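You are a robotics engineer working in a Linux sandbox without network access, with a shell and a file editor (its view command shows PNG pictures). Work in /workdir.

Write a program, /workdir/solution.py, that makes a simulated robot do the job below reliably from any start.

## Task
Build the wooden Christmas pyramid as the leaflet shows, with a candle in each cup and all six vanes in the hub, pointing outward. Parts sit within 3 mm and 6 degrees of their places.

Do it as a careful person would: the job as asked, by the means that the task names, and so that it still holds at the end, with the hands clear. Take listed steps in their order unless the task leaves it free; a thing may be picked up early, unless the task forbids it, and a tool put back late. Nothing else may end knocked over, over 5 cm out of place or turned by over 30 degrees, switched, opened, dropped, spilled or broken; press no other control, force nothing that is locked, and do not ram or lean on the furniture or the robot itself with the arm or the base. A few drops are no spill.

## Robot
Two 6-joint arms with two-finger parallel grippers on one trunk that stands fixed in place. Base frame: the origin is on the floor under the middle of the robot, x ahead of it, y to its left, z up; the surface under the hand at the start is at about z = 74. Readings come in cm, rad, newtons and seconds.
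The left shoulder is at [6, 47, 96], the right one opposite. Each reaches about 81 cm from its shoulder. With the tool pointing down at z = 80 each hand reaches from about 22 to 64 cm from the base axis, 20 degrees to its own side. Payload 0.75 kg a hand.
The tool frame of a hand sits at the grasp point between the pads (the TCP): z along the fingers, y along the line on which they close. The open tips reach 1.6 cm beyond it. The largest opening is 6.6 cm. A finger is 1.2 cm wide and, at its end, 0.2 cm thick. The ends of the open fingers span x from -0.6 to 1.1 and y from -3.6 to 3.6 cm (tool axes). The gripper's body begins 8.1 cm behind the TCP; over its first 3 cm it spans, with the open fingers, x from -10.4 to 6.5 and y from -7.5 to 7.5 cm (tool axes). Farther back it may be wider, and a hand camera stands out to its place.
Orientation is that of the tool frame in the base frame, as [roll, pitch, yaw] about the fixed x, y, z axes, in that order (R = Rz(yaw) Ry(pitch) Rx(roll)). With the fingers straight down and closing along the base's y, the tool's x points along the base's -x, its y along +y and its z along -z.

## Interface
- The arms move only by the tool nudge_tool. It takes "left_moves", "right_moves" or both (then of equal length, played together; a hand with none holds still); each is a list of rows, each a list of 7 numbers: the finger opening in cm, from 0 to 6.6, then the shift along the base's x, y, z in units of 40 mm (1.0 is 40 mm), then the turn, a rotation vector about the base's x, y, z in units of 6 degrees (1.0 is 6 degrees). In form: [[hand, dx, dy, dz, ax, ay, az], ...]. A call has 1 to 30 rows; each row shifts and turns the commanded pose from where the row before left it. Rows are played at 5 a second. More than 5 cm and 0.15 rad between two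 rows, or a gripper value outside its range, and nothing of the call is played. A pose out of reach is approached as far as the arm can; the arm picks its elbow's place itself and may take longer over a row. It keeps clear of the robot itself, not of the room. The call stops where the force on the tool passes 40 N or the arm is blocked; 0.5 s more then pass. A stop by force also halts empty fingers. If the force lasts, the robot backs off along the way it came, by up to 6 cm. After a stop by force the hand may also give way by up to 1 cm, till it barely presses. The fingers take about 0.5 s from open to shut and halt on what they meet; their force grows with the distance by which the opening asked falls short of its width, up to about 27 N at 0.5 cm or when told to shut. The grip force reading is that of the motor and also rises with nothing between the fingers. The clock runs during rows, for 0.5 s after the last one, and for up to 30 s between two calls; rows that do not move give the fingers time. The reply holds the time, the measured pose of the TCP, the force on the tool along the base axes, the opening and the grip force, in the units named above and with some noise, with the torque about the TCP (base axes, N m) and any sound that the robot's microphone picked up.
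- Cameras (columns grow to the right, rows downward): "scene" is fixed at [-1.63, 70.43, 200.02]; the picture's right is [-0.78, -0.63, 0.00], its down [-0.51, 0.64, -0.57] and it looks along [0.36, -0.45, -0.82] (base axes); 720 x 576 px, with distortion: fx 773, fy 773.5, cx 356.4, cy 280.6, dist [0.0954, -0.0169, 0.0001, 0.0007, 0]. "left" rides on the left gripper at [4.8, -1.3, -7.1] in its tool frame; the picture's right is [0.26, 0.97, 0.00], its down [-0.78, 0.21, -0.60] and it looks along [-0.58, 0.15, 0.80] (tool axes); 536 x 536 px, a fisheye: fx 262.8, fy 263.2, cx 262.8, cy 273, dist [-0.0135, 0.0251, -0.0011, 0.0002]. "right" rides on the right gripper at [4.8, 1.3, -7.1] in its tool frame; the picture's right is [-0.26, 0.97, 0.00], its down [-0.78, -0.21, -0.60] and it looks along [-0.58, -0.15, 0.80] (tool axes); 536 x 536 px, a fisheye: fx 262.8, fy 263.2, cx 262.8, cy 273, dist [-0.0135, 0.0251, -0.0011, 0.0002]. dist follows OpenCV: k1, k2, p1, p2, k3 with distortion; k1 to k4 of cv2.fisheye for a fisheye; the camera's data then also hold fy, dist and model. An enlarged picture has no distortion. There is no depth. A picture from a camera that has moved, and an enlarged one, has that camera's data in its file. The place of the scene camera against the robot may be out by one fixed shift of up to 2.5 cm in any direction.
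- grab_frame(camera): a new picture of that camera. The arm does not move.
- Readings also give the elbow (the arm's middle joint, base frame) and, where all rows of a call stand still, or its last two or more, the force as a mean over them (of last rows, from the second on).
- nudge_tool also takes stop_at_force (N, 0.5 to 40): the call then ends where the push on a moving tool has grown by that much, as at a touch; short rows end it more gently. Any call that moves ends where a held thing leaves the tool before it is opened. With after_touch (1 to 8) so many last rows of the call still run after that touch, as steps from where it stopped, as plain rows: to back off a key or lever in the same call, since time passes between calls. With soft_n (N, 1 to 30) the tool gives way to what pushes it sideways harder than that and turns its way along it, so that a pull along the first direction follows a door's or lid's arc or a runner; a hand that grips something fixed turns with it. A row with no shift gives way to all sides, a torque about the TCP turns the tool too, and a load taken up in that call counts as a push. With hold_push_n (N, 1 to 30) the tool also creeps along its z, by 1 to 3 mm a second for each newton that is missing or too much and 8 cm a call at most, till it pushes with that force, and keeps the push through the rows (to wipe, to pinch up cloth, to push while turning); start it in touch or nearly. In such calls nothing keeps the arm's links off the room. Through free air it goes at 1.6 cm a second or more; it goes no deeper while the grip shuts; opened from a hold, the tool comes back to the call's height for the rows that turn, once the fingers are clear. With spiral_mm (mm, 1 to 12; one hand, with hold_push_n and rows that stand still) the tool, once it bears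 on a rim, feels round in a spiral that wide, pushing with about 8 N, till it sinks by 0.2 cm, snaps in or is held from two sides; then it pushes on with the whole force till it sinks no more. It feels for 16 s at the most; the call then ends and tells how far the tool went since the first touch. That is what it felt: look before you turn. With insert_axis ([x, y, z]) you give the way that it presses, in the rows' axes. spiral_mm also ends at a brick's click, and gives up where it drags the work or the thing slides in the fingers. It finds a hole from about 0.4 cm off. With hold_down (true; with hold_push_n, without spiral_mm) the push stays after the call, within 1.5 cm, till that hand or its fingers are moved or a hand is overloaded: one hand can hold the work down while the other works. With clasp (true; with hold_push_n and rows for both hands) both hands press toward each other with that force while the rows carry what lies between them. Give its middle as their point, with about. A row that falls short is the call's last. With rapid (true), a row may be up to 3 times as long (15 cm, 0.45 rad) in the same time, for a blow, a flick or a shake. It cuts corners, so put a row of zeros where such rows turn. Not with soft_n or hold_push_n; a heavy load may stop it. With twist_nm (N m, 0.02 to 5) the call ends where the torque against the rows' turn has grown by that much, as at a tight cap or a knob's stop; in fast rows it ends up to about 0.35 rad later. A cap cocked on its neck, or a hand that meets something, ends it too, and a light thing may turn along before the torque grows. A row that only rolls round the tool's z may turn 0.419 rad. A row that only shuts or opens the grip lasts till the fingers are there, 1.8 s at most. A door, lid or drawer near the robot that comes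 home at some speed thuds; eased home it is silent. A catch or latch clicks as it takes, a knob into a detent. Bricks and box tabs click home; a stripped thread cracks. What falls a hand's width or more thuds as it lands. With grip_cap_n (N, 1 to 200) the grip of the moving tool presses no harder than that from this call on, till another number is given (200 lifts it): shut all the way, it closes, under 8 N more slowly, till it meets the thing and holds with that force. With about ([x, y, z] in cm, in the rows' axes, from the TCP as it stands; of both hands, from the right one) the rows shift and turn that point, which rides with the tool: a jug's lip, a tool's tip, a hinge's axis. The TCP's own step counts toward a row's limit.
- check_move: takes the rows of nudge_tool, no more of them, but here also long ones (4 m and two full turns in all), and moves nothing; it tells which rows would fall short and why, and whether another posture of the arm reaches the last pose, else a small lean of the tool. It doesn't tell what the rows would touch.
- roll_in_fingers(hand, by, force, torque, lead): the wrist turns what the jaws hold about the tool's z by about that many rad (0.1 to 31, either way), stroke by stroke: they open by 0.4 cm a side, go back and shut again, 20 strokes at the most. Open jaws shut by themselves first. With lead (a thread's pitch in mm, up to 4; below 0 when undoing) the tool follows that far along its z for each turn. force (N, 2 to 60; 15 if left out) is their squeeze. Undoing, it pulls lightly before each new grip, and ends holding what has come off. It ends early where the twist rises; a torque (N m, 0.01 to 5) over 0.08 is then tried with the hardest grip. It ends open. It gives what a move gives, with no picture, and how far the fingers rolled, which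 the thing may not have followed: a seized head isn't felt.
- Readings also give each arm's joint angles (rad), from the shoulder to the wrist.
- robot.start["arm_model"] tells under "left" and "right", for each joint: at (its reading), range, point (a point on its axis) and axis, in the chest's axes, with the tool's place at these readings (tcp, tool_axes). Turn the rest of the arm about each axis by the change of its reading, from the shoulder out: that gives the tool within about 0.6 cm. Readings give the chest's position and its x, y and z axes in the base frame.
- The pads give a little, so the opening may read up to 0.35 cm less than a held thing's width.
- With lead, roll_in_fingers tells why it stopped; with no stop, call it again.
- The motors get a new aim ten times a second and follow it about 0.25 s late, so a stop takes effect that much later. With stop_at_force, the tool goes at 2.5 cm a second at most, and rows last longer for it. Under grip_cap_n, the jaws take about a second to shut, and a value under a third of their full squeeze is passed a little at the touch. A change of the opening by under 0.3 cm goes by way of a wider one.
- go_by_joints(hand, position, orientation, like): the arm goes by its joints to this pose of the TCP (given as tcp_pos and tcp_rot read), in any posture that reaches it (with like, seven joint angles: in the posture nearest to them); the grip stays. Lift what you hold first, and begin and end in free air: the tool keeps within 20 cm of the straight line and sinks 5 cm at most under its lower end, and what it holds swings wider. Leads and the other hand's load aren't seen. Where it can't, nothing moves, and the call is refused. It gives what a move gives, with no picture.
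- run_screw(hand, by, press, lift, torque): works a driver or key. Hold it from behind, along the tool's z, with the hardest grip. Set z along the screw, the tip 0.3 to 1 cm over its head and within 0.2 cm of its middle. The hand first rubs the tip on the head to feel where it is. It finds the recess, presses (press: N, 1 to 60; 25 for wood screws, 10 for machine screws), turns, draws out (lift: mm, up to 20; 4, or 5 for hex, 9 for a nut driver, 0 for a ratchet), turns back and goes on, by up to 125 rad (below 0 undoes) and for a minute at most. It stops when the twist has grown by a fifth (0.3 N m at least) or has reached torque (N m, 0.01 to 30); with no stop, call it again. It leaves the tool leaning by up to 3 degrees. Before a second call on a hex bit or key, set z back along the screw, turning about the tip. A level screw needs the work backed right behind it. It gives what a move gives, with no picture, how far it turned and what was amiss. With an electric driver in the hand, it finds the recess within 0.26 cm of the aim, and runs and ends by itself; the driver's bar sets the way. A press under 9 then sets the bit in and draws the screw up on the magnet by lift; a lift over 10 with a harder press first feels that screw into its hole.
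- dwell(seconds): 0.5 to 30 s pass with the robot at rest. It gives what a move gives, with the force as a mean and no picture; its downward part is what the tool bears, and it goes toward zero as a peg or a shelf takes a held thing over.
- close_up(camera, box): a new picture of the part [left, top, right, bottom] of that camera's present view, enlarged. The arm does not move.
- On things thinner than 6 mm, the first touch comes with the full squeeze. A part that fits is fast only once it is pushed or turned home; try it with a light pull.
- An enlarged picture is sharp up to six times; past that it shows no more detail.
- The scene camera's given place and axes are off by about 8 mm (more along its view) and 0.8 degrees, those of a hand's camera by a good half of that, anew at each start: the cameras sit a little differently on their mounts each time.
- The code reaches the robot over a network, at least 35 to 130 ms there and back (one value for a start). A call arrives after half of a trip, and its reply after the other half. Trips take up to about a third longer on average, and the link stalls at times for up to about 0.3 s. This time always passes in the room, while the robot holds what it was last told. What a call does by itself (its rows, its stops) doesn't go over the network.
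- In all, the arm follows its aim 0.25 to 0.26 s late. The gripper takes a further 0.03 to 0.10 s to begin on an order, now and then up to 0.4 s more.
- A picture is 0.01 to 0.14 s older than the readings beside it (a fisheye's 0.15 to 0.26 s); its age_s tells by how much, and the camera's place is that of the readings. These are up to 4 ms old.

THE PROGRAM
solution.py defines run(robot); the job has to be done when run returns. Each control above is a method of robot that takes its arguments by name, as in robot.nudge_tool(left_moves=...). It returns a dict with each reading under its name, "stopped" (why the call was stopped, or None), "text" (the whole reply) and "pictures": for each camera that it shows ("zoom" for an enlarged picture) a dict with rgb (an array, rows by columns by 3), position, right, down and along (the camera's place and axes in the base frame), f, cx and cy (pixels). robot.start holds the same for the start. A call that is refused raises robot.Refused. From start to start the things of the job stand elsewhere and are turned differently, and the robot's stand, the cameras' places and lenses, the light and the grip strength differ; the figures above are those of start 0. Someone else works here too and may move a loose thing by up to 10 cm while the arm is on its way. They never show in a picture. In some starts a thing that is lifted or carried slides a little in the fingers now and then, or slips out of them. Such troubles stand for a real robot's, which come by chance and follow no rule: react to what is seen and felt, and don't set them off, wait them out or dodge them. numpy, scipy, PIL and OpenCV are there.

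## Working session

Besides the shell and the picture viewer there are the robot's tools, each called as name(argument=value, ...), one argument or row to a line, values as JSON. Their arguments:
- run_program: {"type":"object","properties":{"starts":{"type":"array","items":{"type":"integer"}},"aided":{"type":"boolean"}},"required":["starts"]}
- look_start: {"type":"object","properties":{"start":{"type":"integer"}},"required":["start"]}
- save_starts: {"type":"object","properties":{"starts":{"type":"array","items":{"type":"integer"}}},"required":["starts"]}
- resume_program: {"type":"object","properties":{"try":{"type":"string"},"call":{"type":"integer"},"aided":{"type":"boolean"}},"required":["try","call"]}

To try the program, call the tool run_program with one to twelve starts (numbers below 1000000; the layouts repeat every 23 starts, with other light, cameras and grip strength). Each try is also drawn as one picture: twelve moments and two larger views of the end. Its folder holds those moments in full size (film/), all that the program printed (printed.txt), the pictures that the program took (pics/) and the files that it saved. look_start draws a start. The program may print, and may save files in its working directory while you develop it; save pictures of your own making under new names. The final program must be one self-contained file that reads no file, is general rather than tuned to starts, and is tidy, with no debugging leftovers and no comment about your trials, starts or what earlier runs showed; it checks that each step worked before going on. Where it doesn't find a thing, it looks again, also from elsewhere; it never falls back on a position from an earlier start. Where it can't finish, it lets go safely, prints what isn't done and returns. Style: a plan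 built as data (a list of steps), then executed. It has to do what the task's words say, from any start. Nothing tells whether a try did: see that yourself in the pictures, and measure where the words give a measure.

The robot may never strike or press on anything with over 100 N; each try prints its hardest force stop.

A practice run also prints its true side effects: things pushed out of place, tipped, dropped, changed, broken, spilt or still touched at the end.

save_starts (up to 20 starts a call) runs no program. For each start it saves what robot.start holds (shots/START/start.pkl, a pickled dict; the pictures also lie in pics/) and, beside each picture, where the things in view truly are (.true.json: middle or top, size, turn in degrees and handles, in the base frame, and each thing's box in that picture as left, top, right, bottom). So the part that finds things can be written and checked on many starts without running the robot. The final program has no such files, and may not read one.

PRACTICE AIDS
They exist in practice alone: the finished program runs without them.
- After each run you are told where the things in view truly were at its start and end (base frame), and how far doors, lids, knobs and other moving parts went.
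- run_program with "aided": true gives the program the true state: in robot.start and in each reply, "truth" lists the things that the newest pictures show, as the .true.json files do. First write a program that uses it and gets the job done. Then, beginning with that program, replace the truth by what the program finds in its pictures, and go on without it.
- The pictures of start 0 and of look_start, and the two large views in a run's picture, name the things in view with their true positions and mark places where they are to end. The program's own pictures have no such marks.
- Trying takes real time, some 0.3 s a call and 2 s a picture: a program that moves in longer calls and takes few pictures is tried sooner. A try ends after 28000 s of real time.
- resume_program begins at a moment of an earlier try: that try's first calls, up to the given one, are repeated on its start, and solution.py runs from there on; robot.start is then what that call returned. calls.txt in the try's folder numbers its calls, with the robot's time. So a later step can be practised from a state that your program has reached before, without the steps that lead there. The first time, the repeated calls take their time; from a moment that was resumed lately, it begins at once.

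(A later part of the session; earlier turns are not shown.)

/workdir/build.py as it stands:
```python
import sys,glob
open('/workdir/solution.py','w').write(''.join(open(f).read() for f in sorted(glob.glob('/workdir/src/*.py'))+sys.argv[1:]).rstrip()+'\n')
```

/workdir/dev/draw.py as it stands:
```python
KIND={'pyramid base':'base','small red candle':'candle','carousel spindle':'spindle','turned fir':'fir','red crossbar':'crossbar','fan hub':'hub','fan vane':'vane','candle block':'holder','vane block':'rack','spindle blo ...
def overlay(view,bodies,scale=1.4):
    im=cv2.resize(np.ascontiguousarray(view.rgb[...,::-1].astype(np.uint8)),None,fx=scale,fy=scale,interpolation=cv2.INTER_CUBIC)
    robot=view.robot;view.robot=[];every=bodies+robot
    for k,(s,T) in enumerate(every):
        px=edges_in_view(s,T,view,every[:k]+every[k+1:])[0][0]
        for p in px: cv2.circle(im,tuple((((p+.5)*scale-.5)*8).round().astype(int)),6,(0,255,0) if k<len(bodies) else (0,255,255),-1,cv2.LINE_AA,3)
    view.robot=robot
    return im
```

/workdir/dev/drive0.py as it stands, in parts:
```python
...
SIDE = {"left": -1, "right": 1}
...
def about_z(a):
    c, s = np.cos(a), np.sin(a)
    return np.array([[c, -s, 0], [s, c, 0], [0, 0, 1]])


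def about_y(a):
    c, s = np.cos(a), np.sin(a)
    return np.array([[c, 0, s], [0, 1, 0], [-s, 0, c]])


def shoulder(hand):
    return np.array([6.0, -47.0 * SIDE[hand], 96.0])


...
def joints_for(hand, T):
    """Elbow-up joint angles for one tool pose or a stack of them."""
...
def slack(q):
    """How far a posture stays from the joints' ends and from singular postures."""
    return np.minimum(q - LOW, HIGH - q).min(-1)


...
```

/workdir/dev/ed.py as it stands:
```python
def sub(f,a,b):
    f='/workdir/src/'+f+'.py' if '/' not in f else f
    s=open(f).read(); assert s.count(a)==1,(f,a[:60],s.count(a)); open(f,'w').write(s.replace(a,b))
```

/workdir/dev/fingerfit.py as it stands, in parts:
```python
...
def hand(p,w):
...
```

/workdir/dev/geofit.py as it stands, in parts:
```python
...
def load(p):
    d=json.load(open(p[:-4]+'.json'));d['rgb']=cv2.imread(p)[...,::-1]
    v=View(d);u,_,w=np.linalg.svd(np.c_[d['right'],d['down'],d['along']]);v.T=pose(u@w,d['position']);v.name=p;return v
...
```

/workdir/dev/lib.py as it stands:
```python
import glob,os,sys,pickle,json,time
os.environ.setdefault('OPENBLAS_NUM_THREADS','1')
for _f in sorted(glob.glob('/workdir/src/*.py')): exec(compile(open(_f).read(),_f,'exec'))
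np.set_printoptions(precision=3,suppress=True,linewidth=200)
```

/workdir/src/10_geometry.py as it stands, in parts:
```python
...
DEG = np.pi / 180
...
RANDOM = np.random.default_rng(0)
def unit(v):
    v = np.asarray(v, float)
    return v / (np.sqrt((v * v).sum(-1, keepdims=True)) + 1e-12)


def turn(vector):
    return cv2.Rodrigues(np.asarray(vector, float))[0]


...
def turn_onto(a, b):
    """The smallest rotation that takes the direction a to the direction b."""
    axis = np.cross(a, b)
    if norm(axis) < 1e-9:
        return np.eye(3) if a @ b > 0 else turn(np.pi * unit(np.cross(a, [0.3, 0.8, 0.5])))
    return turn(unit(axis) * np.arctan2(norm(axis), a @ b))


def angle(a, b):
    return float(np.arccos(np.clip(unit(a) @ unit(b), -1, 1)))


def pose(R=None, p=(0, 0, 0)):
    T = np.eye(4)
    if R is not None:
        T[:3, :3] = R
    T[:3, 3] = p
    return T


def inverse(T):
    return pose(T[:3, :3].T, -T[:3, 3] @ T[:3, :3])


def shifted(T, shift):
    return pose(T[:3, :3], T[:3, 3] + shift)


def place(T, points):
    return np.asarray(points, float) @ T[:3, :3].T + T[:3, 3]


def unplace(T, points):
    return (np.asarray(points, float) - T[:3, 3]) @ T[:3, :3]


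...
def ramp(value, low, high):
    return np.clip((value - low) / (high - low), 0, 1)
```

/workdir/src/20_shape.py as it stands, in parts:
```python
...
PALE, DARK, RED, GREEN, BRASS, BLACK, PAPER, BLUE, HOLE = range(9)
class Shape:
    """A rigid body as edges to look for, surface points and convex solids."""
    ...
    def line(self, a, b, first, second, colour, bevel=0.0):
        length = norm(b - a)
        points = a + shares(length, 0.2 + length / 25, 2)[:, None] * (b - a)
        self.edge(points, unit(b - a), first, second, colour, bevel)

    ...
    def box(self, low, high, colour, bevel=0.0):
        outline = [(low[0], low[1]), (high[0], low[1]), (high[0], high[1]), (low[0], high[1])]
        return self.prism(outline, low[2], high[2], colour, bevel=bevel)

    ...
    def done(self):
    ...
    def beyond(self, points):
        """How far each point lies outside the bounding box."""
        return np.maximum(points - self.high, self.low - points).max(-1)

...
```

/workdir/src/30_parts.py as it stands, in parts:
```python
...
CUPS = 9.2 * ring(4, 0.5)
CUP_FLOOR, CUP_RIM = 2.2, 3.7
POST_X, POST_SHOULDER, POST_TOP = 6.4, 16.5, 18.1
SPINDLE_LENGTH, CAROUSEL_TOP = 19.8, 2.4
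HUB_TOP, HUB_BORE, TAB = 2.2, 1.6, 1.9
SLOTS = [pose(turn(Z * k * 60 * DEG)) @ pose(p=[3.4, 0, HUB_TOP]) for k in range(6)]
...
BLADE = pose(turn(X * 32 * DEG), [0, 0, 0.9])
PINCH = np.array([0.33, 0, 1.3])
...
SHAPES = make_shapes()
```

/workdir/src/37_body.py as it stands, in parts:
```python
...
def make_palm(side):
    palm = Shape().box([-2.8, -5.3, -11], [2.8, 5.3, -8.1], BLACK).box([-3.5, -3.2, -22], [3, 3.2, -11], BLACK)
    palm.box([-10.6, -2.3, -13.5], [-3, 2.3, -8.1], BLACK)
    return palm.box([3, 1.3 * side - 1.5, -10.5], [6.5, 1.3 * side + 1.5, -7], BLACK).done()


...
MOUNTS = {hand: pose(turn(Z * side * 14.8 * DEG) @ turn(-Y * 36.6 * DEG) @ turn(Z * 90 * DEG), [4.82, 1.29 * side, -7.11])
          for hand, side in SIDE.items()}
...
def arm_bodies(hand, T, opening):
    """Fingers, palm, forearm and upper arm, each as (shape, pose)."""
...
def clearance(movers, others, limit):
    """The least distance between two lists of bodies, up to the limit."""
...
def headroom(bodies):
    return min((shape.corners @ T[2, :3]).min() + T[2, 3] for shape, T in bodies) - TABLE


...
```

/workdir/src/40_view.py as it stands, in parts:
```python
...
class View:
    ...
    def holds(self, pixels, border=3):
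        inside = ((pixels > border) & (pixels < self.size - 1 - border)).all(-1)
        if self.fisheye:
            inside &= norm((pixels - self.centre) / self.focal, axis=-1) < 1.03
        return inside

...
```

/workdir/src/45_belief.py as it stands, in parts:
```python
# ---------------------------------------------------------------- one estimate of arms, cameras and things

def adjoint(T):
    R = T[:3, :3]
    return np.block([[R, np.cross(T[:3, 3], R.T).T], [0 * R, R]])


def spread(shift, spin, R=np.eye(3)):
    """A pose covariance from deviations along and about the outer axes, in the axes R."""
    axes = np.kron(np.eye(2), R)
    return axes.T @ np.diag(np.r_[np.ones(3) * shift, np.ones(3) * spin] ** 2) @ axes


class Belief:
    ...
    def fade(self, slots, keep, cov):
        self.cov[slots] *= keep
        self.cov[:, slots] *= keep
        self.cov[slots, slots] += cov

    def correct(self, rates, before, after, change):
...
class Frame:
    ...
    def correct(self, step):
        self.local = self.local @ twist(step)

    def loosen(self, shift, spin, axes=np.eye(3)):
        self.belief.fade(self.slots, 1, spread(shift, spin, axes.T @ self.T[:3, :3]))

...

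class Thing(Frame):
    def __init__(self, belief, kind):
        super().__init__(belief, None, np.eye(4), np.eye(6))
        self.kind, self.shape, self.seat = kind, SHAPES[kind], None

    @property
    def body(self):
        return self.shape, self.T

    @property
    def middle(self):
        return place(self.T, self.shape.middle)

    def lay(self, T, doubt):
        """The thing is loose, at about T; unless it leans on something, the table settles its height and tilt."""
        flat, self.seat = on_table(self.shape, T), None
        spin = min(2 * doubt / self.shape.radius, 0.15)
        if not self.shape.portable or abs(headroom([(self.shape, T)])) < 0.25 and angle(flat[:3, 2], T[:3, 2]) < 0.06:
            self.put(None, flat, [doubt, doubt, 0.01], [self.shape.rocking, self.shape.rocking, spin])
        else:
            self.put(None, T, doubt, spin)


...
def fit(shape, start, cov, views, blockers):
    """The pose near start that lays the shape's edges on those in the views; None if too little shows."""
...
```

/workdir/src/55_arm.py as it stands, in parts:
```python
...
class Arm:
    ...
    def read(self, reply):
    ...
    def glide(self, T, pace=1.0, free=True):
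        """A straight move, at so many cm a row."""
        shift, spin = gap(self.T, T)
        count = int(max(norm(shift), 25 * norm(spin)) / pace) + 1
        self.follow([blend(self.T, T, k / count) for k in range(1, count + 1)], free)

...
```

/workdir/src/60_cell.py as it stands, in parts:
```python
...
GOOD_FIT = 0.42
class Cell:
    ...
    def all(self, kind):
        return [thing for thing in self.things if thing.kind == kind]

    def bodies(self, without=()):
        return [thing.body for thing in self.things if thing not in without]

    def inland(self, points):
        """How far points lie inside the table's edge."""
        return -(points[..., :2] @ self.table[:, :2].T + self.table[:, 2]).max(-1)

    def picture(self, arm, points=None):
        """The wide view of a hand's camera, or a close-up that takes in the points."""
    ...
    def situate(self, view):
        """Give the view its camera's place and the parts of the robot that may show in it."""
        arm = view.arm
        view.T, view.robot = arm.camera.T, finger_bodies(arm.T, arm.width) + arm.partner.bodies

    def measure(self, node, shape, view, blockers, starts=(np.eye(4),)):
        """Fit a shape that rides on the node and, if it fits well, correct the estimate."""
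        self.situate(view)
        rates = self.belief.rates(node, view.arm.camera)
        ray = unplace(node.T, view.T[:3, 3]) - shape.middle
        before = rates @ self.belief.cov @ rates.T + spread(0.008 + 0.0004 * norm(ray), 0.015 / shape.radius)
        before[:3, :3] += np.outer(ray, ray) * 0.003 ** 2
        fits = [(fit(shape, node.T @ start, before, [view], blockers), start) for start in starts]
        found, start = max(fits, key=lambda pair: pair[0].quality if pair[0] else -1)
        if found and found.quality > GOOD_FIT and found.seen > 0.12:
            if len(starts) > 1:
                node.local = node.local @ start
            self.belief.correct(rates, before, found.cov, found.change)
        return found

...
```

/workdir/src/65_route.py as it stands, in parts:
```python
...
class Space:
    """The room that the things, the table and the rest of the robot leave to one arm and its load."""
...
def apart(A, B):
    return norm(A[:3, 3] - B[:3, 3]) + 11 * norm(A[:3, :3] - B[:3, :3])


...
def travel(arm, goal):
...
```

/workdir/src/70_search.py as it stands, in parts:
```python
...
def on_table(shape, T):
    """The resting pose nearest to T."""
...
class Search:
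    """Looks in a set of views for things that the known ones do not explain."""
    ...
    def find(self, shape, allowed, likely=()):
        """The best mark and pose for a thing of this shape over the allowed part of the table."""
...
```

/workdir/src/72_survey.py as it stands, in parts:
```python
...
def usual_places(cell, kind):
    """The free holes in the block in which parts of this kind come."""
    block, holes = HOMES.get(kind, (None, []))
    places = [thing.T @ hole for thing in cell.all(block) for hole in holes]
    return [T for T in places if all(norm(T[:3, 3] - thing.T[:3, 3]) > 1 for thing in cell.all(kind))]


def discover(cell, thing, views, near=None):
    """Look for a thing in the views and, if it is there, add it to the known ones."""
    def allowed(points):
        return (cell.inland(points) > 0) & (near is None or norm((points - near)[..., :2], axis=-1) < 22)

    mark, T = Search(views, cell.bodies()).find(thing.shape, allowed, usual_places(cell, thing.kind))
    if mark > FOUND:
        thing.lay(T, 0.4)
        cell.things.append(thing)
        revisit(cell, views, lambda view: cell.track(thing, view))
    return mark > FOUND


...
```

```bash
cd /workdir; python3 - <<'E'
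exec(open('dev/ed.py').read())
s=open('src/45_belief.py').read()
i=s.index("    def loosen(");j=s.index("class Thing")
s=s[:i]+'''    def doubt(self, shift, spin, about):
        """The covariance of shifts along and turns about the axes of another pose."""
        between = adjoint(inverse(self.T) @ about)
        return between @ spread(shift, spin) @ between.T

    def loosen(self, shift, spin, about):
        self.belief.fade(self.slots, 1, self.doubt(shift, spin, about))

    def put(self, parent, T, shift, spin, about):
        """Forget the old place: the frame now rides on the parent, at about T."""
        self.parent, self.local = parent, T if parent is None else inverse(parent.T) @ T
        self.belief.fade(self.slots, 0, self.doubt(shift, spin, about))


'''+s[j:]
i=s.index("        flat, self.seat = on_table");j=s.index("# -------",i)
s=s[:i]+'''        shape, flat, self.seat = self.shape, on_table(self.shape, T), None
        spin, middle = min(2 * doubt / shape.radius, 0.15), pose(p=place(T, shape.middle))
        if not shape.portable or abs(headroom([(shape, T)])) < 0.25 and angle(flat[:3, 2], T[:3, 2]) < 0.06:
            self.put(None, flat, [doubt, doubt, 0.01], [shape.rocking, shape.rocking, spin], middle)
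        else:
            self.put(None, T, doubt, spin, middle)


'''+s[j:]
s=s.replace("self.kind, self.shape, self.seat = kind, SHAPES[kind], None","self.kind, self.shape = kind, SHAPES[kind]\n        self.seat = self.grip = None")
open('src/45_belief.py','w').write(s)

s=open('src/60_cell.py').read()
i=s.index("    def measure(")
s=s[:i]+'''    def measure(self, node, shape, view, blockers, jolt=None):
        """Fit a shape that rides on the node and, if it fits well, correct the estimate.

        The jolt is the covariance of a sudden shift, which is believed only if it fits clearly better.
        """
        self.situate(view)
        rates = self.belief.rates(node, view.arm.camera)
        ray = unplace(node.T, view.T[:3, 3]) - shape.middle
        before = rates @ self.belief.cov @ rates.T + spread(0.008 + 0.0004 * norm(ray), 0.015 / shape.radius)
        before[:3, :3] += np.outer(ray, ray) * 0.003 ** 2
        found = fit(shape, node.T, before, [view], blockers)
        if found and found.quality < 0.72 and found.seen > 0.25 and jolt is not None:
            other = fit(shape, node.T, before + jolt, [view], blockers)
            if other and other.quality > max(found.quality + 0.1, 0.55) and other.seen > 0.25:
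                self.belief.fade(node.slots, 1, jolt)
                found, before = other, before + jolt
        if found and found.quality > GOOD_FIT and found.seen > 0.12:
            self.belief.correct(rates, before, found.cov, found.change)
        return found

    def track(self, thing, view, jolt=0.0):
        """How well the view shows the thing near its place, from 0 to 1; None if it can't tell."""
        free = 1 if thing.shape.portable else 0
        cov = thing.doubt([0.5, 0.5, 0.4 * free], [0.1 * free, 0.1 * free, 0.15], pose(p=thing.middle))
        found = self.measure(thing, thing.shape, view, self.bodies([thing]), jolt ** 2 * cov if jolt else None)
        return found.quality if found and found.seen > (0.12 if found.quality > GOOD_FIT else 0.3) else None


'''
open('src/60_cell.py','w').write(s)
sub('72_survey','''    places = [thing.T @ hole for thing in cell.all(block) for hole in holes]
    return [T for T in places if all(norm(T[:3, 3] - thing.T[:3, 3]) > 1 for thing in cell.all(kind))]''','''    places = [(thing, thing.T @ hole) for thing in cell.all(block) for hole in holes]
    return [(host, T) for host, T in places if all(norm(T[:3, 3] - thing.T[:3, 3]) > 1 for thing in cell.all(kind))]''')
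sub('72_survey','''    mark, T = Search(views, cell.bodies()).find(thing.shape, allowed, usual_places(cell, thing.kind))
    if mark > FOUND:
        thing.lay(T, 0.4)
''','''    homes = usual_places(cell, thing.kind)
    mark, T = Search(views, cell.bodies()).find(thing.shape, allowed, [home for _, home in homes])
    if mark > FOUND:
        thing.lay(T, 0.4)
        for host, home in homes:
            if norm(home[:3, 3] - T[:3, 3]) < 0.8 and apart(home, T) < 5:
                thing.put(host, home, [0.1, 0.1, 0.05], 0.03, home)
''')
E
cat > src/74_grips.py <<'E'
# ---------------------------------------------------------------- grips

Grip = namedtuple("Grip", "T width cost seating")
GAPE, STANDOFF = 1.6, 4.5


def fan(point, closing, along, tilts, width, cost=0.0, seating=0.0):
    """Grips at one point of a part: the tool's pose in the part's axes, tilted about the closing line."""
    grips = []
    for tilt in tilts:
        z = turn(closing * tilt * DEG) @ along
        for y in (closing, -closing):
            T = pose(np.c_[np.cross(y, z), y, z], point) @ pose(p=-PINCH)
            grips.append(Grip(T, width, cost + 0.3 * (tilt / 60) ** 2, seating))
    return grips


def make_grips():
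    _, across, face = BLADE[:3, :3].T
    grips = dict(
        candle=fan(5.2 * Z, Y, -Z, range(0, 91, 15), 1.4),
        spindle=fan(17.5 * Z, Y, -Z, range(0, 76, 15), 1.0) + fan(12.5 * Z, Y, -Z, range(45, 91, 15), 1.0),
        fir=fan(6.55 * Z, Y, -Z, range(30, 91, 10), 2.6) + fan(4.55 * Z, Y, -Z, range(0, 91, 15), 3.6, 0.2),
        hub=fan(3.7 * Z, Y, -Z, range(0, 71, 14), 2.2) + fan([3.0, 0, 1.1], Z, -X, (-25, 0, 25), 2.2, 3),
        vane=fan([0.2, 0, 1.0], Y, -Z, range(-30, 61, 10), 1.2), crossbar=[])
    for way in (-1, 1):
        grips["crossbar"] += fan([3.2, 0, 0.85], way * Y, -Z, range(6, 67, 12), 2.6)
        grips["crossbar"] += fan([3.2, 0, 0.6], Z, way * Y, range(-40, 41, 20), 1.2, 1)
        grips["vane"] += fan(place(BLADE, [6.6, 0.7 * way, 0]), -way * face, -way * across, range(-45, 91, 15), 0.26,
                             0, np.inf)
        grips["vane"] += fan([1.5, 0, 0.8], -way * Z, -way * Y, range(0, 46, 15), 1.6, 1, np.inf)
        grips["vane"] += fan([0, 0.15 * way, -0.15], -way * Z, -way * Y, range(-45, 46, 30), 3.5, 1.5, np.inf)
        grips["vane"] += fan(place(BLADE, [2.3, 0, 0]), across, way * face, range(-30, 31, 30), 1.75, 2, np.inf)
    return grips


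GRIPS = make_grips()
SYMMETRIES = {kind: np.array([pose(about_z(2 * np.pi * k / count)) for k in range(count)])
              for kind, count in dict(candle=24, spindle=24, fir=24, hub=24, crossbar=2, vane=1).items()}


def backed(T, distance=STANDOFF):
    return shifted(T, -distance * T[:3, 2])


def strain(hand, T):
    """How awkward tool poses are for the arm; infinite where it can't take them."""
    q = joints_for(hand, T)
    spare = slack(q)
    return np.where(spare > 0.04, 3 * ramp(spare, 0.35, 0.04) ** 2 + 0.1 * q[..., 3] ** 2 + 0.02 * q[..., 5] ** 2, np.inf)


E
cat > src/76_transfer.py <<'E'
# ---------------------------------------------------------------- from where a part is to its seat

Leg = namedtuple("Leg", "action arm grip tool taker")


class Transfer:
    """The cheapest chain of grips that takes a part to its seat, by way of the table or the other hand."""

    def __init__(self, cell, thing, seats):
        self.cell, self.thing, self.seats, self.found = cell, thing, seats, {}
        self.holds = [(arm, grip) for arm in cell.arms.values() for grip in GRIPS[thing.kind]]
        if thing.grip:
            self.holds.append((thing.parent, thing.grip._replace(T=inverse(thing.local), cost=0)))
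        self.spaces = {arm: Space(arm, [thing], partner=False) for arm in cell.arms.values()}
        self.turns = SYMMETRIES[thing.kind]
        self.lift = 3.5 if thing.seat is None else thing.seat.mouths[0] + 1
        self.own = np.array([grip.cost + thing.failures.get((arm, id(grip)), 0) for arm, grip in self.holds])
        self.options = {"pick": self.strains(thing.T[None], self.lift),
                        "seat": self.strains(np.array([seat.T for seat in seats]), seats[0].mouths[0] + 1)}
        self.costs = {"pick": self.options["pick"].min((1, 2)) + self.own,
                      "seat": self.options["seat"].min((1, 2)) + [grip.seating for _, grip in self.holds]}
        if thing.grip:
            self.costs["pick"] = np.r_[np.full(len(self.holds) - 1, np.inf), 0]
            self.found["pick", (len(self.holds) - 1,)] = None

    def strains(self, places, lift):
        """For each hold, place and symmetry: the worst strain at the grip, above it and behind it."""
        rows = []
        for arm, grip in self.holds:
            tools = places[:, None] @ (self.turns @ grip.T)
            poses = [tools, pose(p=lift * Z) @ tools, tools @ pose(p=-STANDOFF * Z)]
            rows.append(np.max([strain(arm.hand, T) for T in poses[::1 if lift else 2]], axis=0))
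        return np.array(rows, np.float32)

    def add_stopovers(self):
        """Free places on the table and in the air where the grip can be changed."""
        shape, others = self.thing.shape, self.cell.bodies([self.thing])
        spots = RANDOM.uniform([26, -42, 0], [58, 42, 0], (400 // len(self.turns) + 150, 3))
        rests = [pose(about_z(RANDOM.uniform(0, 7))) @ shape.rests[0] for _ in spots]
        table = [shifted(T, spot - place(T, shape.middle) * [1, 1, 0]) for T, spot in zip(rests, spots)]
        table = [T for T in table if self.cell.inland(place(T, shape.corners)).min() > 3
                 and clearance([(shape, T)], others, 3) > 2.5]
        spots = RANDOM.uniform([28, -22, 84], [50, 22, 100], (3000 if len(self.turns) < 3 else 100, 3))
        free = np.min([other.beyond(unplace(T, spots)) for other, T in others], axis=0) > shape.radius + 3
        spots = spots[free & (self.cell.inland(spots) > 6)][:900]
        turns = Rotation.from_quat(RANDOM.normal(size=(900, 4))).as_matrix()
        air = [pose(R, spot - R @ shape.middle) for R, spot in zip(turns, spots)]
        self.places = {"lay": table, "pass": air}
        for action, price in (("lay", 2.0), ("pass", 2.5)):
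            if self.places[action]:
                self.options[action] = self.strains(np.array(self.places[action]), 3.5 * (action == "lay"))
                least = self.options[action].min(2)
                self.costs[action] = np.array([(row + least).min(1) for row in least]) + self.own + price
        hands = np.array([arm.hand for arm, _ in self.holds])
        points = np.array([place(grip.T, PINCH) for _, grip in self.holds])
        crowded = np.max([norm(place(T, points) - points[:, None], axis=2) for T in self.turns], axis=0) < 3
        if "pass" in self.costs:
            self.costs["pass"][(hands == hands[:, None]) | crowded] = np.inf

    def squeeze(self, arm, grip, tool, lift):
        """The cost of coming near other things while gripping or letting go there."""
        space = self.spaces[arm]
        room = space.room(tool, grip.width + GAPE, limit=1.0)
        path = [(backed(tool, d), grip.width + GAPE) for d in (1.5, STANDOFF)]
        for T, opening in path + [(shifted(tool, z * Z), grip.width) for z in np.arange(lift, 1, -2.5)]:
            if room > 0.08:
                room = space.room(T, opening, limit=room)
        return 2 * (1 - room) ** 2 if room > 0.08 else np.inf

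    def best(self, hold, places, strains, lift):
        """The cheapest of a hold's options at these places: cost, index of the place and tool pose."""
        (arm, grip), best = self.holds[hold], (np.inf, None, None)
        for m, s in zip(*np.unravel_index(np.argsort(strains, axis=None), strains.shape)):
            if strains[m, s] < best[0] - 0.1:
                tool = places[m] @ self.turns[s] @ grip.T
                best = min(best, (strains[m, s] + self.squeeze(arm, grip, tool, lift), m, tool), key=lambda v: v[0])
        return best

    def examine(self, action, holds):
        """Check one link of a chain for collisions; give what that adds to its cost, and its leg."""
        strains, (arm, grip) = self.options[action][list(holds)], self.holds[holds[0]]
        if action == "pick":
            cost, _, tool = self.best(holds[0], [self.thing.T], strains[0], self.lift)
            return cost - strains.min(), Leg(action, arm, grip, tool, None)
        if action == "seat":
            cost, m, tool = self.best(holds[0], [s.T for s in self.seats], strains[0], self.seats[0].mouths[0] + 1)
            return cost - strains.min(), Leg(action, arm, grip, tool, self.seats[m or 0])
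        both, (other, second), best = strains.min(2).sum(0), self.holds[holds[1]], (np.inf, None)
        for m in np.argsort(both)[:6]:
            at = self.places[action][m]
            if both[m] < best[0] - 0.3:
                cost, _, tool = self.best(holds[0], [at], strains[0, m][None], 3.5)
                choices = strains[1, m].copy()
                for s in np.flatnonzero(np.isfinite(choices + cost)) if action == "pass" else ():
                    room = clearance(arm_bodies(arm.hand, tool, grip.width + GAPE),
                                     arm_bodies(other.hand, at @ self.turns[s] @ second.T, second.width + GAPE), 3.0)
                    choices[s] += (3 - room) if room > 1.5 else np.inf
                    if room < 0 and len(self.turns) == 1:
                        return np.inf, None
                more, _, taking = self.best(holds[1], [at], choices[None], 3.5)
                if cost + more < best[0]:
                    best = cost + more, Leg(action, arm, grip, tool, Leg("pick", other, second, taking, None))
        return best[0] - both.min(), best[1]

    def cheapest(self):
        """The cost and the links of the cheapest chain with two stopovers at the most."""
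        totals, chains = self.costs["pick"], [[("pick", (k,))] for k in range(len(self.holds))]
        actions, best = [action for action in ("lay", "pass") if action in self.costs], (np.inf, [])
        for _ in range(3 if actions else 1):
            k = int((totals + self.costs["seat"]).argmin())
            best = min(best, (totals[k] + self.costs["seat"][k], chains[k] + [("seat", (k,))]), key=lambda v: v[0])
            if actions:
                onward = np.vstack([totals[:, None] + self.costs[action] for action in actions])
                ways, origins = np.divmod(onward.argmin(0), len(totals))
                totals = onward.min(0)
                chains = [chains[i] + [(actions[w], (int(i), k))] for k, (w, i) in enumerate(zip(ways, origins))]
        return best

    def solve(self):
        """The total cost and the legs of the best chain that is free of collisions."""
        direct = True
        for _ in range(2500):
            cost, chain = self.cheapest()
            if direct and cost > 4.5:
                direct = self.add_stopovers()
                continue
            link = next((link for link in chain[-1:] + chain if link not in self.found), None)
            if link is None:
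                return cost, [self.found[link] for link in chain if self.found[link]]
            extra, self.found[link] = self.examine(*link)
            self.costs[link[0]][link[1]] += extra
        return np.inf, []


E
cat > src/73_seat.py <<'E'
# ---------------------------------------------------------------- the leaflet's steps

Step = namedtuple("Step", "name part host places mouths")
PLAN = [
    *[Step(f"candle {k + 1} in a cup", "candle", "base", [pose(p=cup + CUP_FLOOR * Z) for cup in CUPS],
           [CUP_RIM - CUP_FLOOR]) for k in range(4)],
    Step("spindle in the bearing", "spindle", "base", [pose(p=CUP_FLOOR * Z)], [14.6, CUP_RIM - CUP_FLOOR]),
    Step("fir over the spindle", "fir", "spindle", [pose(p=CAROUSEL_TOP * Z)], [SPINDLE_LENGTH - CAROUSEL_TOP]),
    Step("crossbar on the posts", "crossbar", "base", [pose(p=POST_SHOULDER * Z)],
         [CUP_FLOOR + SPINDLE_LENGTH - POST_SHOULDER, POST_TOP - POST_SHOULDER]),
    Step("hub on the spindle", "hub", "spindle", [pose(p=(SPINDLE_LENGTH - HUB_BORE) * Z)], [HUB_BORE]),
    *[Step(f"vane {k + 1} in the hub", "vane", "hub", SLOTS, [TAB]) for k in range(6)],
]


class Seat(namedtuple("Seat", "host local mouths")):
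    """A part's place on its host; the mouths are the heights above it at which the part enters something."""

    @property
    def T(self):
        return self.host.T @ self.local


E
sed -i 's/        self.seat = self.grip = None/        self.seat, self.grip, self.failures = None, None, {}/' src/45_belief.py
cat > dev/plan.py <<'E'
exec(open('/workdir/dev/lib.py').read())
class Fake:
    def __init__(s,start): s.start=start
def gname(t,l):
    G=GRIPS[t.kind];k=next((i for i,g in enumerate(G) if g is l.grip),-1)
    return f"{l.action[:3]}{l.arm.hand[0].upper()}{l.grip.width}/{angle(l.tool[:3,2],-Z)/DEG:.0f}{'^' if l.tool[2,0]>0.1 else ''}"
def world(st):
    W,table=pickle.load(open(f'/workdir/dev/world{st}.pkl','rb'))
    cell=Cell(Fake(pickle.load(open('/workdir/shots/0/start.pkl','rb'))));cell.table=table
    for k,T in W:
        t=Thing(cell.belief,k);t.local=T;cell.things.append(t)
    return cell
if __name__=='__main__':
  for st in sys.argv[1:]:
    cell=world(st);t0=time.time();b=cell.all('base')[0].T;out=[]
    for step in PLAN:
        t=[t for t in cell.all(step.part) if t.seat is None][0];host=cell.all(step.host)[0]
        seats=[Seat(host,p,step.mouths) for p in step.places if not any(u.seat and np.allclose(u.seat.local,p) for u in cell.all(step.part))]
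        if step.part=='vane':
            d=shoulder('left')-host.T[:3,3];host.local=pose(about_z(np.arctan2(d[1],d[0]))@seats[0].local[:3,:3].T,host.T[:3,3]);host.parent=None
        cost,legs=Transfer(cell,t,seats).solve()
        if cost>2 or len(legs)>2: out.append(f"{t.kind[:3]} {cost:.1f} "+' '.join(gname(t,l) for l in legs))
        s=legs[-1].taker if legs else seats[0];t.parent,t.local,t.seat=host,s.local,s
    print(st,b[:2,3].round(),round(np.arctan2(b[1,0],b[0,0])/DEG)%180,'%.0fs'%(time.time()-t0),' | '.join(out))
E
python3 dev/plan.py 4 0 1 2 3 > /tmp/a & python3 dev/plan.py 6 8 13 14 19 ; wait; cat /tmp/a
```

```text
6 [51. 13.] 101 26s hub 3.3 picR2.2/70 seaR2.2/70 | van 5.9 picR1.2/62 seaR1.2/60 | van inf  | van 2.4 picL1.2/28 seaL1.2/30 | van 8.7 picL1.6/14 pasL1.6/35^ pasR0.26/55 seaL1.2/10 | van 3.5 picR0.26/47 pasR0.26/81 seaL1.2/10 | van inf 
8 [51. -3.] 90 20s can 2.7 picL1.4/2 layL1.4/0 seaR1.4/45^ | cro 3.9 picL2.6/42 seaL2.6/42 | van 4.9 picL0.26/46 pasL0.26/99^ seaR1.2/30 | van 9.8 picR1.6/15 layR1.6/14 pasR0.26/63 seaL1.2/30 | van 4.8 picR0.26/47 pasR0.26/47 seaL1.2/30 | van 4.5 picR0.26/50^ pasR0.26/46 seaL1.2/30 | van 4.6 picR0.26/45 pasR0.26/31 seaL1.2/30 | van inf 
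13 [56. -1.] 106 9s can inf  | van 10.6 picR1.6/14 layR1.6/14 pasR0.26/42 seaL1.2/40 | van 9.5 picR0.26/49 pasR0.26/45 seaL1.2/40 | van 9.2 picR0.26/56^ layR0.26/56^ pasR0.26/74^ seaL1.2/40 | van 5.2 picR0.26/50^ pasR0.26/21 seaL1.2/40 | van 5.4 picR0.26/46 pasR0.26/32 seaL1.2/40 | van 5.8 picR0.26/45 pasR0.26/39^ seaL1.2/40
14 [40. 12.] 106 3s van 2.6 picR1.2/42 seaR1.2/40 | van 3.3 picR0.26/50 pasR0.26/64^ seaL1.2/0 | van 3.3 picR0.26/50^ pasR0.26/96 seaL1.2/0 | van 4.3 picR0.26/56 pasR0.26/77^ seaL1.2/0 | van 3.3 picR0.26/47 pasR0.26/92 seaL1.2/0 | van 4.6 picR0.26/56^ pasR0.26/64 seaL1.2/10
19 [57.  2.] 66 14s can 3.1 picR1.4/45^ seaR1.4/45^ | can inf  | cro 3.9 picL2.6/18^ pasL2.6/8 seaR2.6/42^ | van 3.5 picR1.2/42^ seaR1.2/40^ | van 10.8 picR1.6/15 layR1.6/14 pasR0.26/34 seaL1.2/40 | van inf  | van 5.8 picR0.26/50 pasR0.26/42 seaL1.2/40 | van 6.3 picR0.26/44 pasR0.26/38 seaL1.2/40 | van 5.3 picR0.26/46 pasR0.26/42 seaL1.2/30
4 [49.  3.] 91 18s can 2.6 picL1.4/1 layL1.4/0 seaR1.4/45^ | van 5.3 picR0.26/50 pasR0.26/69 seaL1.2/20 | van 4.3 picR0.26/46 pasR0.26/71 seaL1.2/20 | van 3.5 picR0.26/46 pasR0.26/69 seaL1.2/20 | van 7.5 picL0.26/56 pasL0.26/73^ seaR1.2/30 | van inf  | van inf 
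0 [51.  6.] 78 22s can 2.8 picL1.4/12^ layL1.4/15^ seaR1.4/45^ | cro 2.4 picL2.6/30^ seaL2.6/30^ | van 9.8 picR1.2/2 pasR1.2/53^ pasL0.26/64^ seaR1.2/40^ | van 5.6 picR1.2/42^ seaR1.2/40^ | van 4.3 picR0.26/49 pasR0.26/82 seaL1.2/20 | van 6.3 picR0.26/56 pasR0.26/76 seaL1.2/20 | van 11.1 picR1.2/30 pasR1.2/84^ pasL0.26/36 seaR1.2/40^ | van 3.9 picR0.26/46^ pasR0.26/66 seaL1.2/20
1 [53. 11.] 12 21s can inf  | hub 3.4 picR2.2/70 seaR2.2/70 | van inf  | van 9.5 picR1.6/15 layR1.6/14 pasR0.26/58^ seaL1.2/30 | van 4.3 picR0.26/56 pasR0.26/56^ seaL1.2/20 | van 7.3 picL0.26/46 layL0.26/45 pasR0.26/79^ seaL1.2/10 | van 11.8 picL1.75/4 pasL1.75/51^ pasR0.26/40 seaL1.2/20 | van 4.8 picR0.26/56 pasR0.26/76^ seaL1.2/10
2 [57. 16.] 93 7s can inf  | cro inf  | hub 9.7 picR2.2/42 pasR2.2/42 seaL2.2/90 | van inf  | van 8.2 picL0.26/56^ layL0.26/55^ pasR0.26/34 seaL1.2/20 | van 3.8 picR0.26/46 pasR0.26/84^ seaL1.2/20 | van 5.0 picR0.26/50^ pasR0.26/59 seaL1.2/20 | van 3.8 picR0.26/46 pasR0.26/102^ seaL1.2/20 | van 3.7 picR0.26/46 pasR0.26/98^ seaL1.2/20
3 [59. 12.] 77 10s can 3.7 picL1.4/60^ seaL1.4/60^ | can inf  | cro 8.7 picL2.6/6 pasL2.6/43^ pasR2.6/19 seaL1.2/90 | hub 7.7 picR2.2/14 pasR2.2/28^ seaL2.2/90 | van 9.2 picL1.2/28^ pasL1.2/63 pasR0.26/79 seaL1.2/20 | van inf  | van 4.2 picR0.26/46^ pasR0.26/73 seaL1.2/30 | van 4.6 picR0.26/50^ pasR0.26/41 seaL1.2/30 | van 4.7 picR0.26/46 pasR0.26/50 seaL1.2/30 | van inf 
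```

```bash
cd /workdir; for d in runs/0*; do echo -n "$(basename $d):$(ls $d/pics/*.png 2>/dev/null| wc -l):$(ls $d | grep -v -E 'calls|film|pics|printed|solution' | tr '\n' ',') "; done | cut -c1-900; cat > /tmp/e.py <<'E'
import pickle
def run(robot):
    cell=Cell(robot);L,R=cell.arms['left'],cell.arms['right'];log=[]
    for arm in cell.arms.values(): arm.glide(shifted(arm.T,Z*max(0.5,103-arm.T[2,3])),2)
    def aim(p,target):
        best=None
        for roll in np.arange(0,6.28,.2):
            C=pose(turn_onto(Z,unit(np.array(target)-p))@about_z(roll),p);T=C@inverse(MOUNTS['left']);s=strain('left',T)
            if best is None or s<best[0]: best=s,T
        print(best[0]);return best[1]
    travel(L,aim(np.array([42,18,112.]),[38,-14,102]))
    for yaw,op in ((0,1.4),(90,1.4),(-90,6.6),(-45,3)):
        R.opening=op;travel(R,pose(about_z(yaw*DEG)@about_y(np.pi),[38,-14,101]))
        v=cell.picture(L,place(R.T,[[0,0,2],[0,0,-24]]))
        log.append(overlay(v,[],1))
    cv2.imwrite('o.jpg',np.vstack([np.hstack(log[:2]),np.hstack(log[2:])]))
E
python3 build.py dev/draw.py /tmp/e.py
```

```text
002_start1:3: 004_start0:11: 005_start0:5: 006_start0:3: 006_start23:3: 007_start5:23: 008_start0:18:truth.json, 008_start1:18:truth.json, 008_start10:18:truth.json, 008_start11:18:truth.json, 008_start19:18:truth.json, 008_start22:18:truth.json, 008_start5:64:truth.json, 008_start8:18:truth.json, 009_start19:84:log.pkl, 009_start22:84:log.pkl, 010_start22:3:log.pkl, 011_start22:3:log.txt, 012_start22:5:log.txt, 013_start22:3: 013_start5:3: 013_start8:3: 014_start22:3:log.pkl, 014_start5:3:log.pkl, 015_start22:3:log.txt, 016_start22:3:log.txt, 017_start0:15:log.pkl, 017_start1:15:log.pkl, 017_start13:15:log.pkl, 017_start14:15:log.pkl, 017_start19:15:log.pkl, 017_start2:15:log.pkl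, 017_start3:15:log.pkl, 017_start4:15:log.pkl, 017_start6:15:log.pkl, 017_start8:15:log.pkl, 
```

run_program(
  starts=[3],
  aided=true,
)

```text
start 3: the program ran to its end; ended at 32 s after 16 calls; force stops 0; side effects: none; picture: runs/018_start3/film.png
truly, at the start (base frame, cm): pyramid base middle [59.5, 11.7, 83.0], turned -103.0 degrees; small red candle middle [39.1, 44.3, 78.1], turned -95.0 degrees; small red candle middle [38.8, 40.3, 78.1], turned -95.0 degrees; small red candle middle [38.5, 36.3, 78.1], turned -95.0 degrees; small red candle middle [38.2, 32.3, 78.1], turned -95.0 degrees; carousel spindle middle [49.9, 52.9, 83.9], turned -22.0 degrees; turned fir middle [41.2, 9.0, 78.0], turned -88.0 degrees; red crossbar middle [57.0, 30.5, 74.6], turned -18.0 degrees; fan hub middle [58.3, -21.9, 76.6], turned -70.0 degrees; fan vane middle [56.2, -13.3, 75.0], turned 174.0 degrees; fan vane middle [44.5, -5.6, 76.6], turned 0.0 degrees; fan vane middle [44.4, -10.6, 76.6], turned 0.0 degrees; fan vane middle [48.2, -25.4, 75.0], turned -83.0 degrees; fan vane middle [60.7, -35.7, 75.0], turned -52.0 degrees; fan vane middle [47.0, -43.7, 75.0], turned -124.0 degrees; candle block middle [38.7, 38.3, 75.0], turned -95.0 degrees
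truly, at the end (base frame, cm): pyramid base middle [59.5, 11.7, 83.0], turned -103.0 degrees; small red candle middle [39.1, 44.3, 78.1], turned -95.0 degrees; small red candle middle [38.8, 40.3, 78.1], turned -95.0 degrees; small red candle middle [38.5, 36.3, 78.1], turned -95.0 degrees; small red candle middle [38.2, 32.3, 78.1], turned -95.0 degrees; carousel spindle middle [49.9, 52.9, 83.9], turned -22.0 degrees; turned fir middle [41.2, 9.0, 78.0], turned -88.0 degrees; red crossbar middle [57.0, 30.5, 74.6], turned -18.0 degrees; fan hub middle [58.3, -21.9, 76.6], turned -70.0 degrees; fan vane middle [56.2, -13.3, 75.0], turned 174.0 degrees; fan vane middle [44.5, -5.6, 76.6], turned 0.0 degrees; fan vane middle [44.4, -10.6, 76.6], turned 0.0 degrees; fan vane middle [48.2, -25.4, 75.0], turned -83.0 degrees; fan vane middle [60.7, -35.7, 75.0], turned -52.0 degrees; fan vane middle [47.0, -43.7, 75.0], turned -124.0 degrees; vane block middle [40.2, -13.1, 75.3], turned -90.0 degrees
0.069218852499652
```

View /workdir/runs/018_start3/o.jpg

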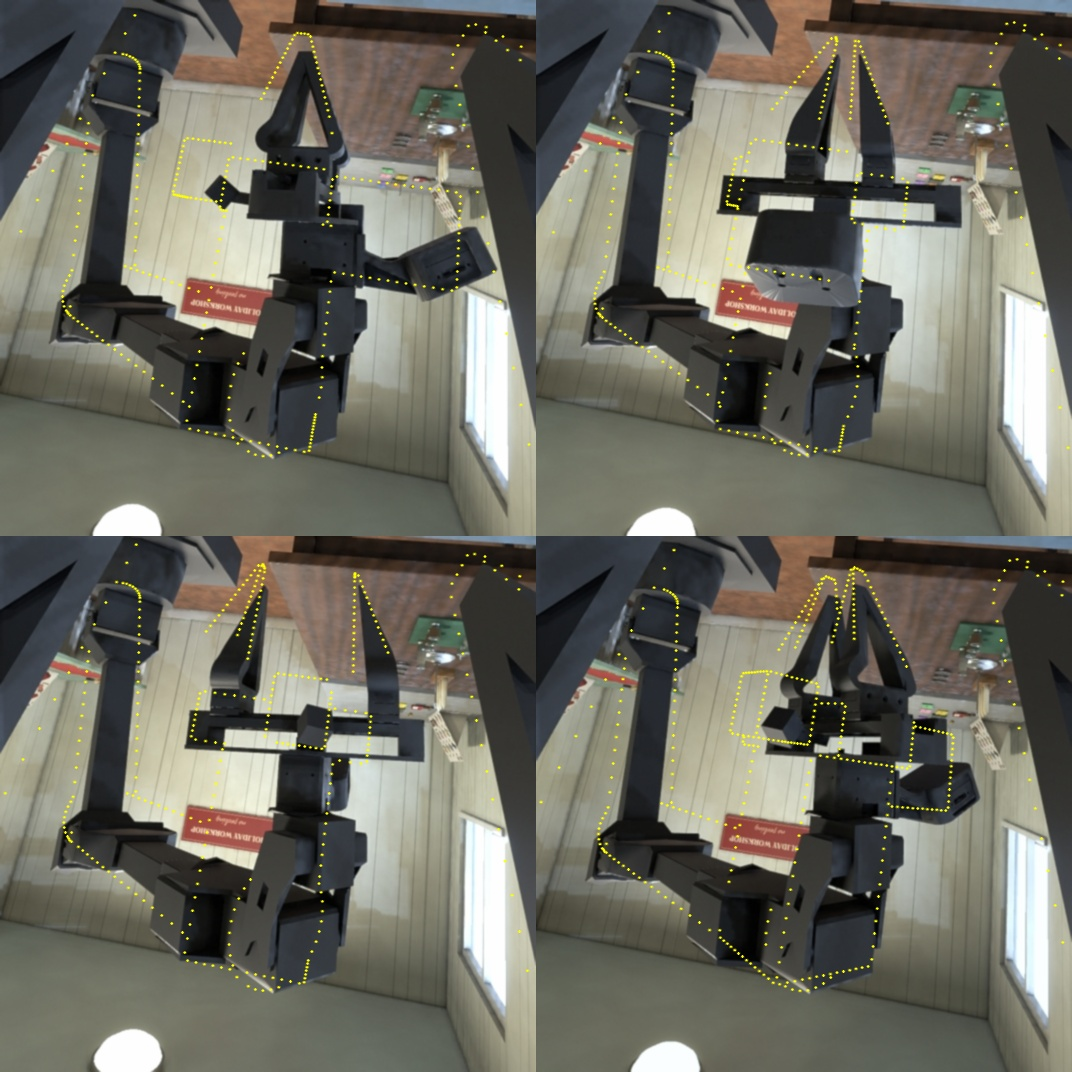

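```bash
cd /workdir; python3 - <<'E'
exec(open('dev/ed.py').read())
sub('37_body','''    palm = Shape().box([-2.8, -5.3, -11], [2.8, 5.3, -8.1], BLACK).box([-3.5, -3.2, -22], [3, 3.2, -11], BLACK)
    palm.box([-10.6, -2.3, -13.5], [-3, 2.3, -8.1], BLACK)
    return palm.box([3, 1.3 * side - 1.5, -10.5], [6.5, 1.3 * side + 1.5, -7], BLACK).done()''','''    palm = Shape().box([-2.5, -7.8, -10.7], [2.2, 7.8, -7.8], BLACK).box([-3.5, -3.4, -22], [3, 3.4, -10], BLACK)
    palm.box([-11, -2.8, -15], [-3, 2.8, -10], BLACK)
    return palm.box([2, 1.3 * side - 1.4, -9.5], [6.8, 1.3 * side + 1.4, -6.6], BLACK).done()''')
E
cat > /tmp/r.py <<'E'
exec(open('/workdir/dev/lib.py').read())
for s in range(23):
    seen={}
    for f in glob.glob(f'shots/{s}/pics/*.true.json'):
        d=json.load(open(f))
        for t in (d if isinstance(d,list) else d['things']): seen[t['name'],tuple(t['centre'])]=t
    b=[t for t in seen.values() if t['name']=='pyramid base'][0];l=[t for t in seen.values() if 'leaflet' in t['name']]
    c=np.array(b['centre']);o=[]
    for h in SIDE:
        d=(shoulder(h)-c)[:2];o.append('%s %.0f/%.0f'%(h[0],norm(d),(np.arctan2(d[1],d[0])/DEG-b['yaw']+90)%180-90))
    print(s,b['centre'][:2],b['yaw']%180,*o,[(round(t['centre'][0]),round(t['centre'][1]),round(t['yaw'])) for t in seen.values() if t['name']=='fan vane' and t['tilt']==2])
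E
python3 /tmp/r.py
```

```text
0 [51.9, 6.3] 78.0 l 61/60 r 70/-29 [(41, -11, -2), (41, -16, -2)]
1 [52.9, 11.3] 13.0 l 59/-50 r 75/38 []
2 [57.2, 16.5] 93.0 l 60/56 r 82/-42 [(46, -24, 0)]
3 [59.5, 11.7] 77.0 l 64/70 r 79/-29 [(44, -6, 0), (44, -11, 0)]
4 [48.3, 2.4] 90.0 l 61/43 r 65/-41 [(34, -24, -4)]
5 [54.5, 0.4] 19.0 l 67/-63 r 68/25 [(41, -32, 0)]
6 [50.9, 13.4] 102.0 l 56/41 r 75/-49 [(36, -6, 0), (36, -12, 0), (36, -22, 0)]
7 [55.8, 2.8] 91.0 l 67/47 r 70/-46 [(41, -32, 0)]
8 [51.1, -3.3] 90.0 l 68/42 r 63/-46 []
9 [54.2, -1.1] 174.0 l 68/-39 r 67/50 [(40, -32, 10), (41, -37, 10)]
10 [54.8, 9.0] 90.0 l 62/52 r 74/-41 [(42, -18, 0), (42, -28, 0)]
11 [52.4, 0.5] 87.0 l 66/48 r 66/-41 [(43, -19, -1)]
12 [50.2, 2.2] 80.0 l 63/55 r 66/-32 [(41, -32, 0)]
13 [55.5, -1.4] 106.0 l 69/30 r 67/-63 []
14 [40.2, 11.8] 106.0 l 49/28 r 68/-46 [(35, -17, 3)]
15 [54.4, 6.8] 1.0 l 63/-41 r 72/47 []
16 [47.0, 5.0] 90.0 l 59/44 r 66/-38 [(35, -25, 2), (36, -35, 2)]
17 [59.5, 6.6] 89.0 l 67/54 r 76/-44 [(49, -13, -3)]
18 [52.0, -5.0] 90.0 l 69/41 r 62/-48 [(40, -21, 13), (41, -26, 13), (43, -36, 13)]
19 [56.5, 1.6] 66.0 l 68/72 r 70/-22 [(41, -22, 0)]
20 [54.0, -0.8] 172.0 l 68/-37 r 67/52 []
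21 [49.8, -5.7] 80.0 l 69/50 r 60/-37 []
22 [51.4, 0.7] 87.0 l 65/47 r 66/-41 [(41, -36, 0)]
```

```bash
cd /workdir; python3 - <<'E'
exec(open('dev/ed.py').read())
sub('dev/plan.py',"        if step.part=='vane':","        if step.part=='candle': seats=[max(seats,key=lambda s:s.T[0,3])]\n        if step.part=='vane':")
sub('dev/plan.py',"        cost,legs=Transfer(cell,t,seats).solve()\n","        P=Transfer(cell,t,seats);cost,legs=P.solve()\n        if not legs: out.append(f\"!!{t.middle.round()} pick {P.costs['pick'].min():.1f} seat {P.costs['seat'].min():.1f} n {len(P.found)}\")\n")
sub('dev/plan.py',"if cost>2 or len(legs)>2:","if cost>(7 if t.kind=='vane' else 2.5):")
sub('74_grips','''        grips["crossbar"] += fan([3.2, 0, 0.85], way * Y, -Z, range(6, 67, 12), 2.6)
''','''        grips["crossbar"] += fan([2.5 + 2.5 * way, 0, 0.85], Y, -Z, range(0, 73, 12), 2.6, 0.5 + 0.5 * way)
''')
E
python3 dev/plan.py 4 0 1 2 3 > /tmp/a & python3 dev/plan.py 6 8 13 14 19 ; wait; cat /tmp/a
```

```text
6 [51. 13.] 101 25s hub 4.1 picR2.2/70 seaR2.2/70 | !![ 36. -12.  77.] pick 0.2 seat 0.3 n 1544 | van inf  | van 8.8 picL1.6/14 pasL1.6/35^ pasR0.26/55 seaL1.2/10 | !![ 28. -32.  75.] pick inf seat 0.3 n 43 | van inf 
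8 [51. -3.] 90 26s cro 4.9 picL2.6/36 seaL2.6/36 | van 10.7 picR1.6/17 layR1.6/16 pasR0.26/46 seaL1.2/30 | !![ 34. -45.  75.] pick 1.2 seat 0.8 n 952 | van inf 
13 [56. -1.] 106 14s can 8.8 picL1.4/2 layL1.4/0 layR1.4/15 seaR1.4/75 | van 10.9 picR1.6/14 layR1.6/14 pasR0.26/59 seaL1.2/40 | van 9.2 picR0.26/49 pasR0.26/60 seaL1.2/40 | van 9.9 picR0.26/56 layR0.26/56 pasR0.26/36 seaL1.2/40
14 [40. 12.] 106 5s van 9.8 picR1.6/28^ layR1.6/27^ pasR0.26/72^ seaL1.2/0
19 [57.  2.] 66 12s can 6.1 picL1.4/76 seaL1.4/75 | cro 5.0 picL2.6/0 pasL2.6/38^ seaR2.6/72 | van 9.9 picL0.26/46 layL0.26/45 pasR0.26/42 seaL1.2/40 | !![ 67. -32.  75.] pick inf seat 0.6 n 17 | van inf 
4 [49.  3.] 91 18s can 2.7 picL1.4/1 layL1.4/0 seaR1.4/45^ | van 7.5 picL0.26/56 pasL0.26/73^ seaR1.2/30 | !![33. -9. 76.] pick inf seat 0.4 n 38 | van inf  | !![ 34. -24.  77.] pick 0.1 seat 0.5 n 1097 | van inf 
0 [51.  6.] 78 23s can 2.7 picL1.4/2 layL1.4/0 seaR1.4/45^ | cro 2.9 picL2.6/36^ seaL2.6/36^ | van 9.8 picR1.2/2 pasR1.2/53^ pasL0.26/64^ seaR1.2/40^ | van 11.1 picR1.2/30 pasR1.2/84^ pasL0.26/36 seaR1.2/40^
1 [53. 11.] 12 22s can 6.1 picL1.4/74 seaL1.4/75 | hub 4.0 picR2.2/70 seaR2.2/70 | !![ 43. -35.  75.] pick 2.5 seat 0.4 n 459 | van inf  | van 9.5 picR1.6/15 layR1.6/14 pasR0.26/58^ seaL1.2/30 | van 9.4 picL1.6/17^ pasL1.6/53 pasR0.26/57 seaL1.2/30 | van 8.7 picL1.75/34 pasL1.75/52 pasR0.26/40 seaL1.2/20
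2 [57. 16.] 93 10s can 5.0 picL1.4/75 seaL1.4/75 | !![76. 37. 75.] pick inf seat 0.1 n 0 | cro inf  | hub 9.7 picR2.2/42 pasR2.2/42 seaL2.2/90 | !![ 46. -24.  77.] pick 0.2 seat 0.5 n 510 | van inf  | van 9.3 picL1.6/14 pasL1.6/68 pasR0.26/32 seaL1.2/30 | van 10.1 picR1.6/17^ layR1.6/16^ pasR0.26/77 seaL1.2/20
3 [59. 12.] 77 8s can 3.6 picL1.4/60^ seaL1.4/60^ | can 6.5 picL1.4/75 seaL1.4/75 | cro 7.3 picL2.6/12 pasL2.6/58 seaR2.6/72 | hub 7.7 picR2.2/14 pasR2.2/28^ seaL2.2/90 | van 9.2 picL1.2/28^ pasL1.2/63 pasR0.26/79 seaL1.2/20 | !![ 44. -10.  77.] pick 0.2 seat 0.6 n 301 | van inf  | !![ 56. -13.  75.] pick inf seat 0.6 n 23 | van inf 
```

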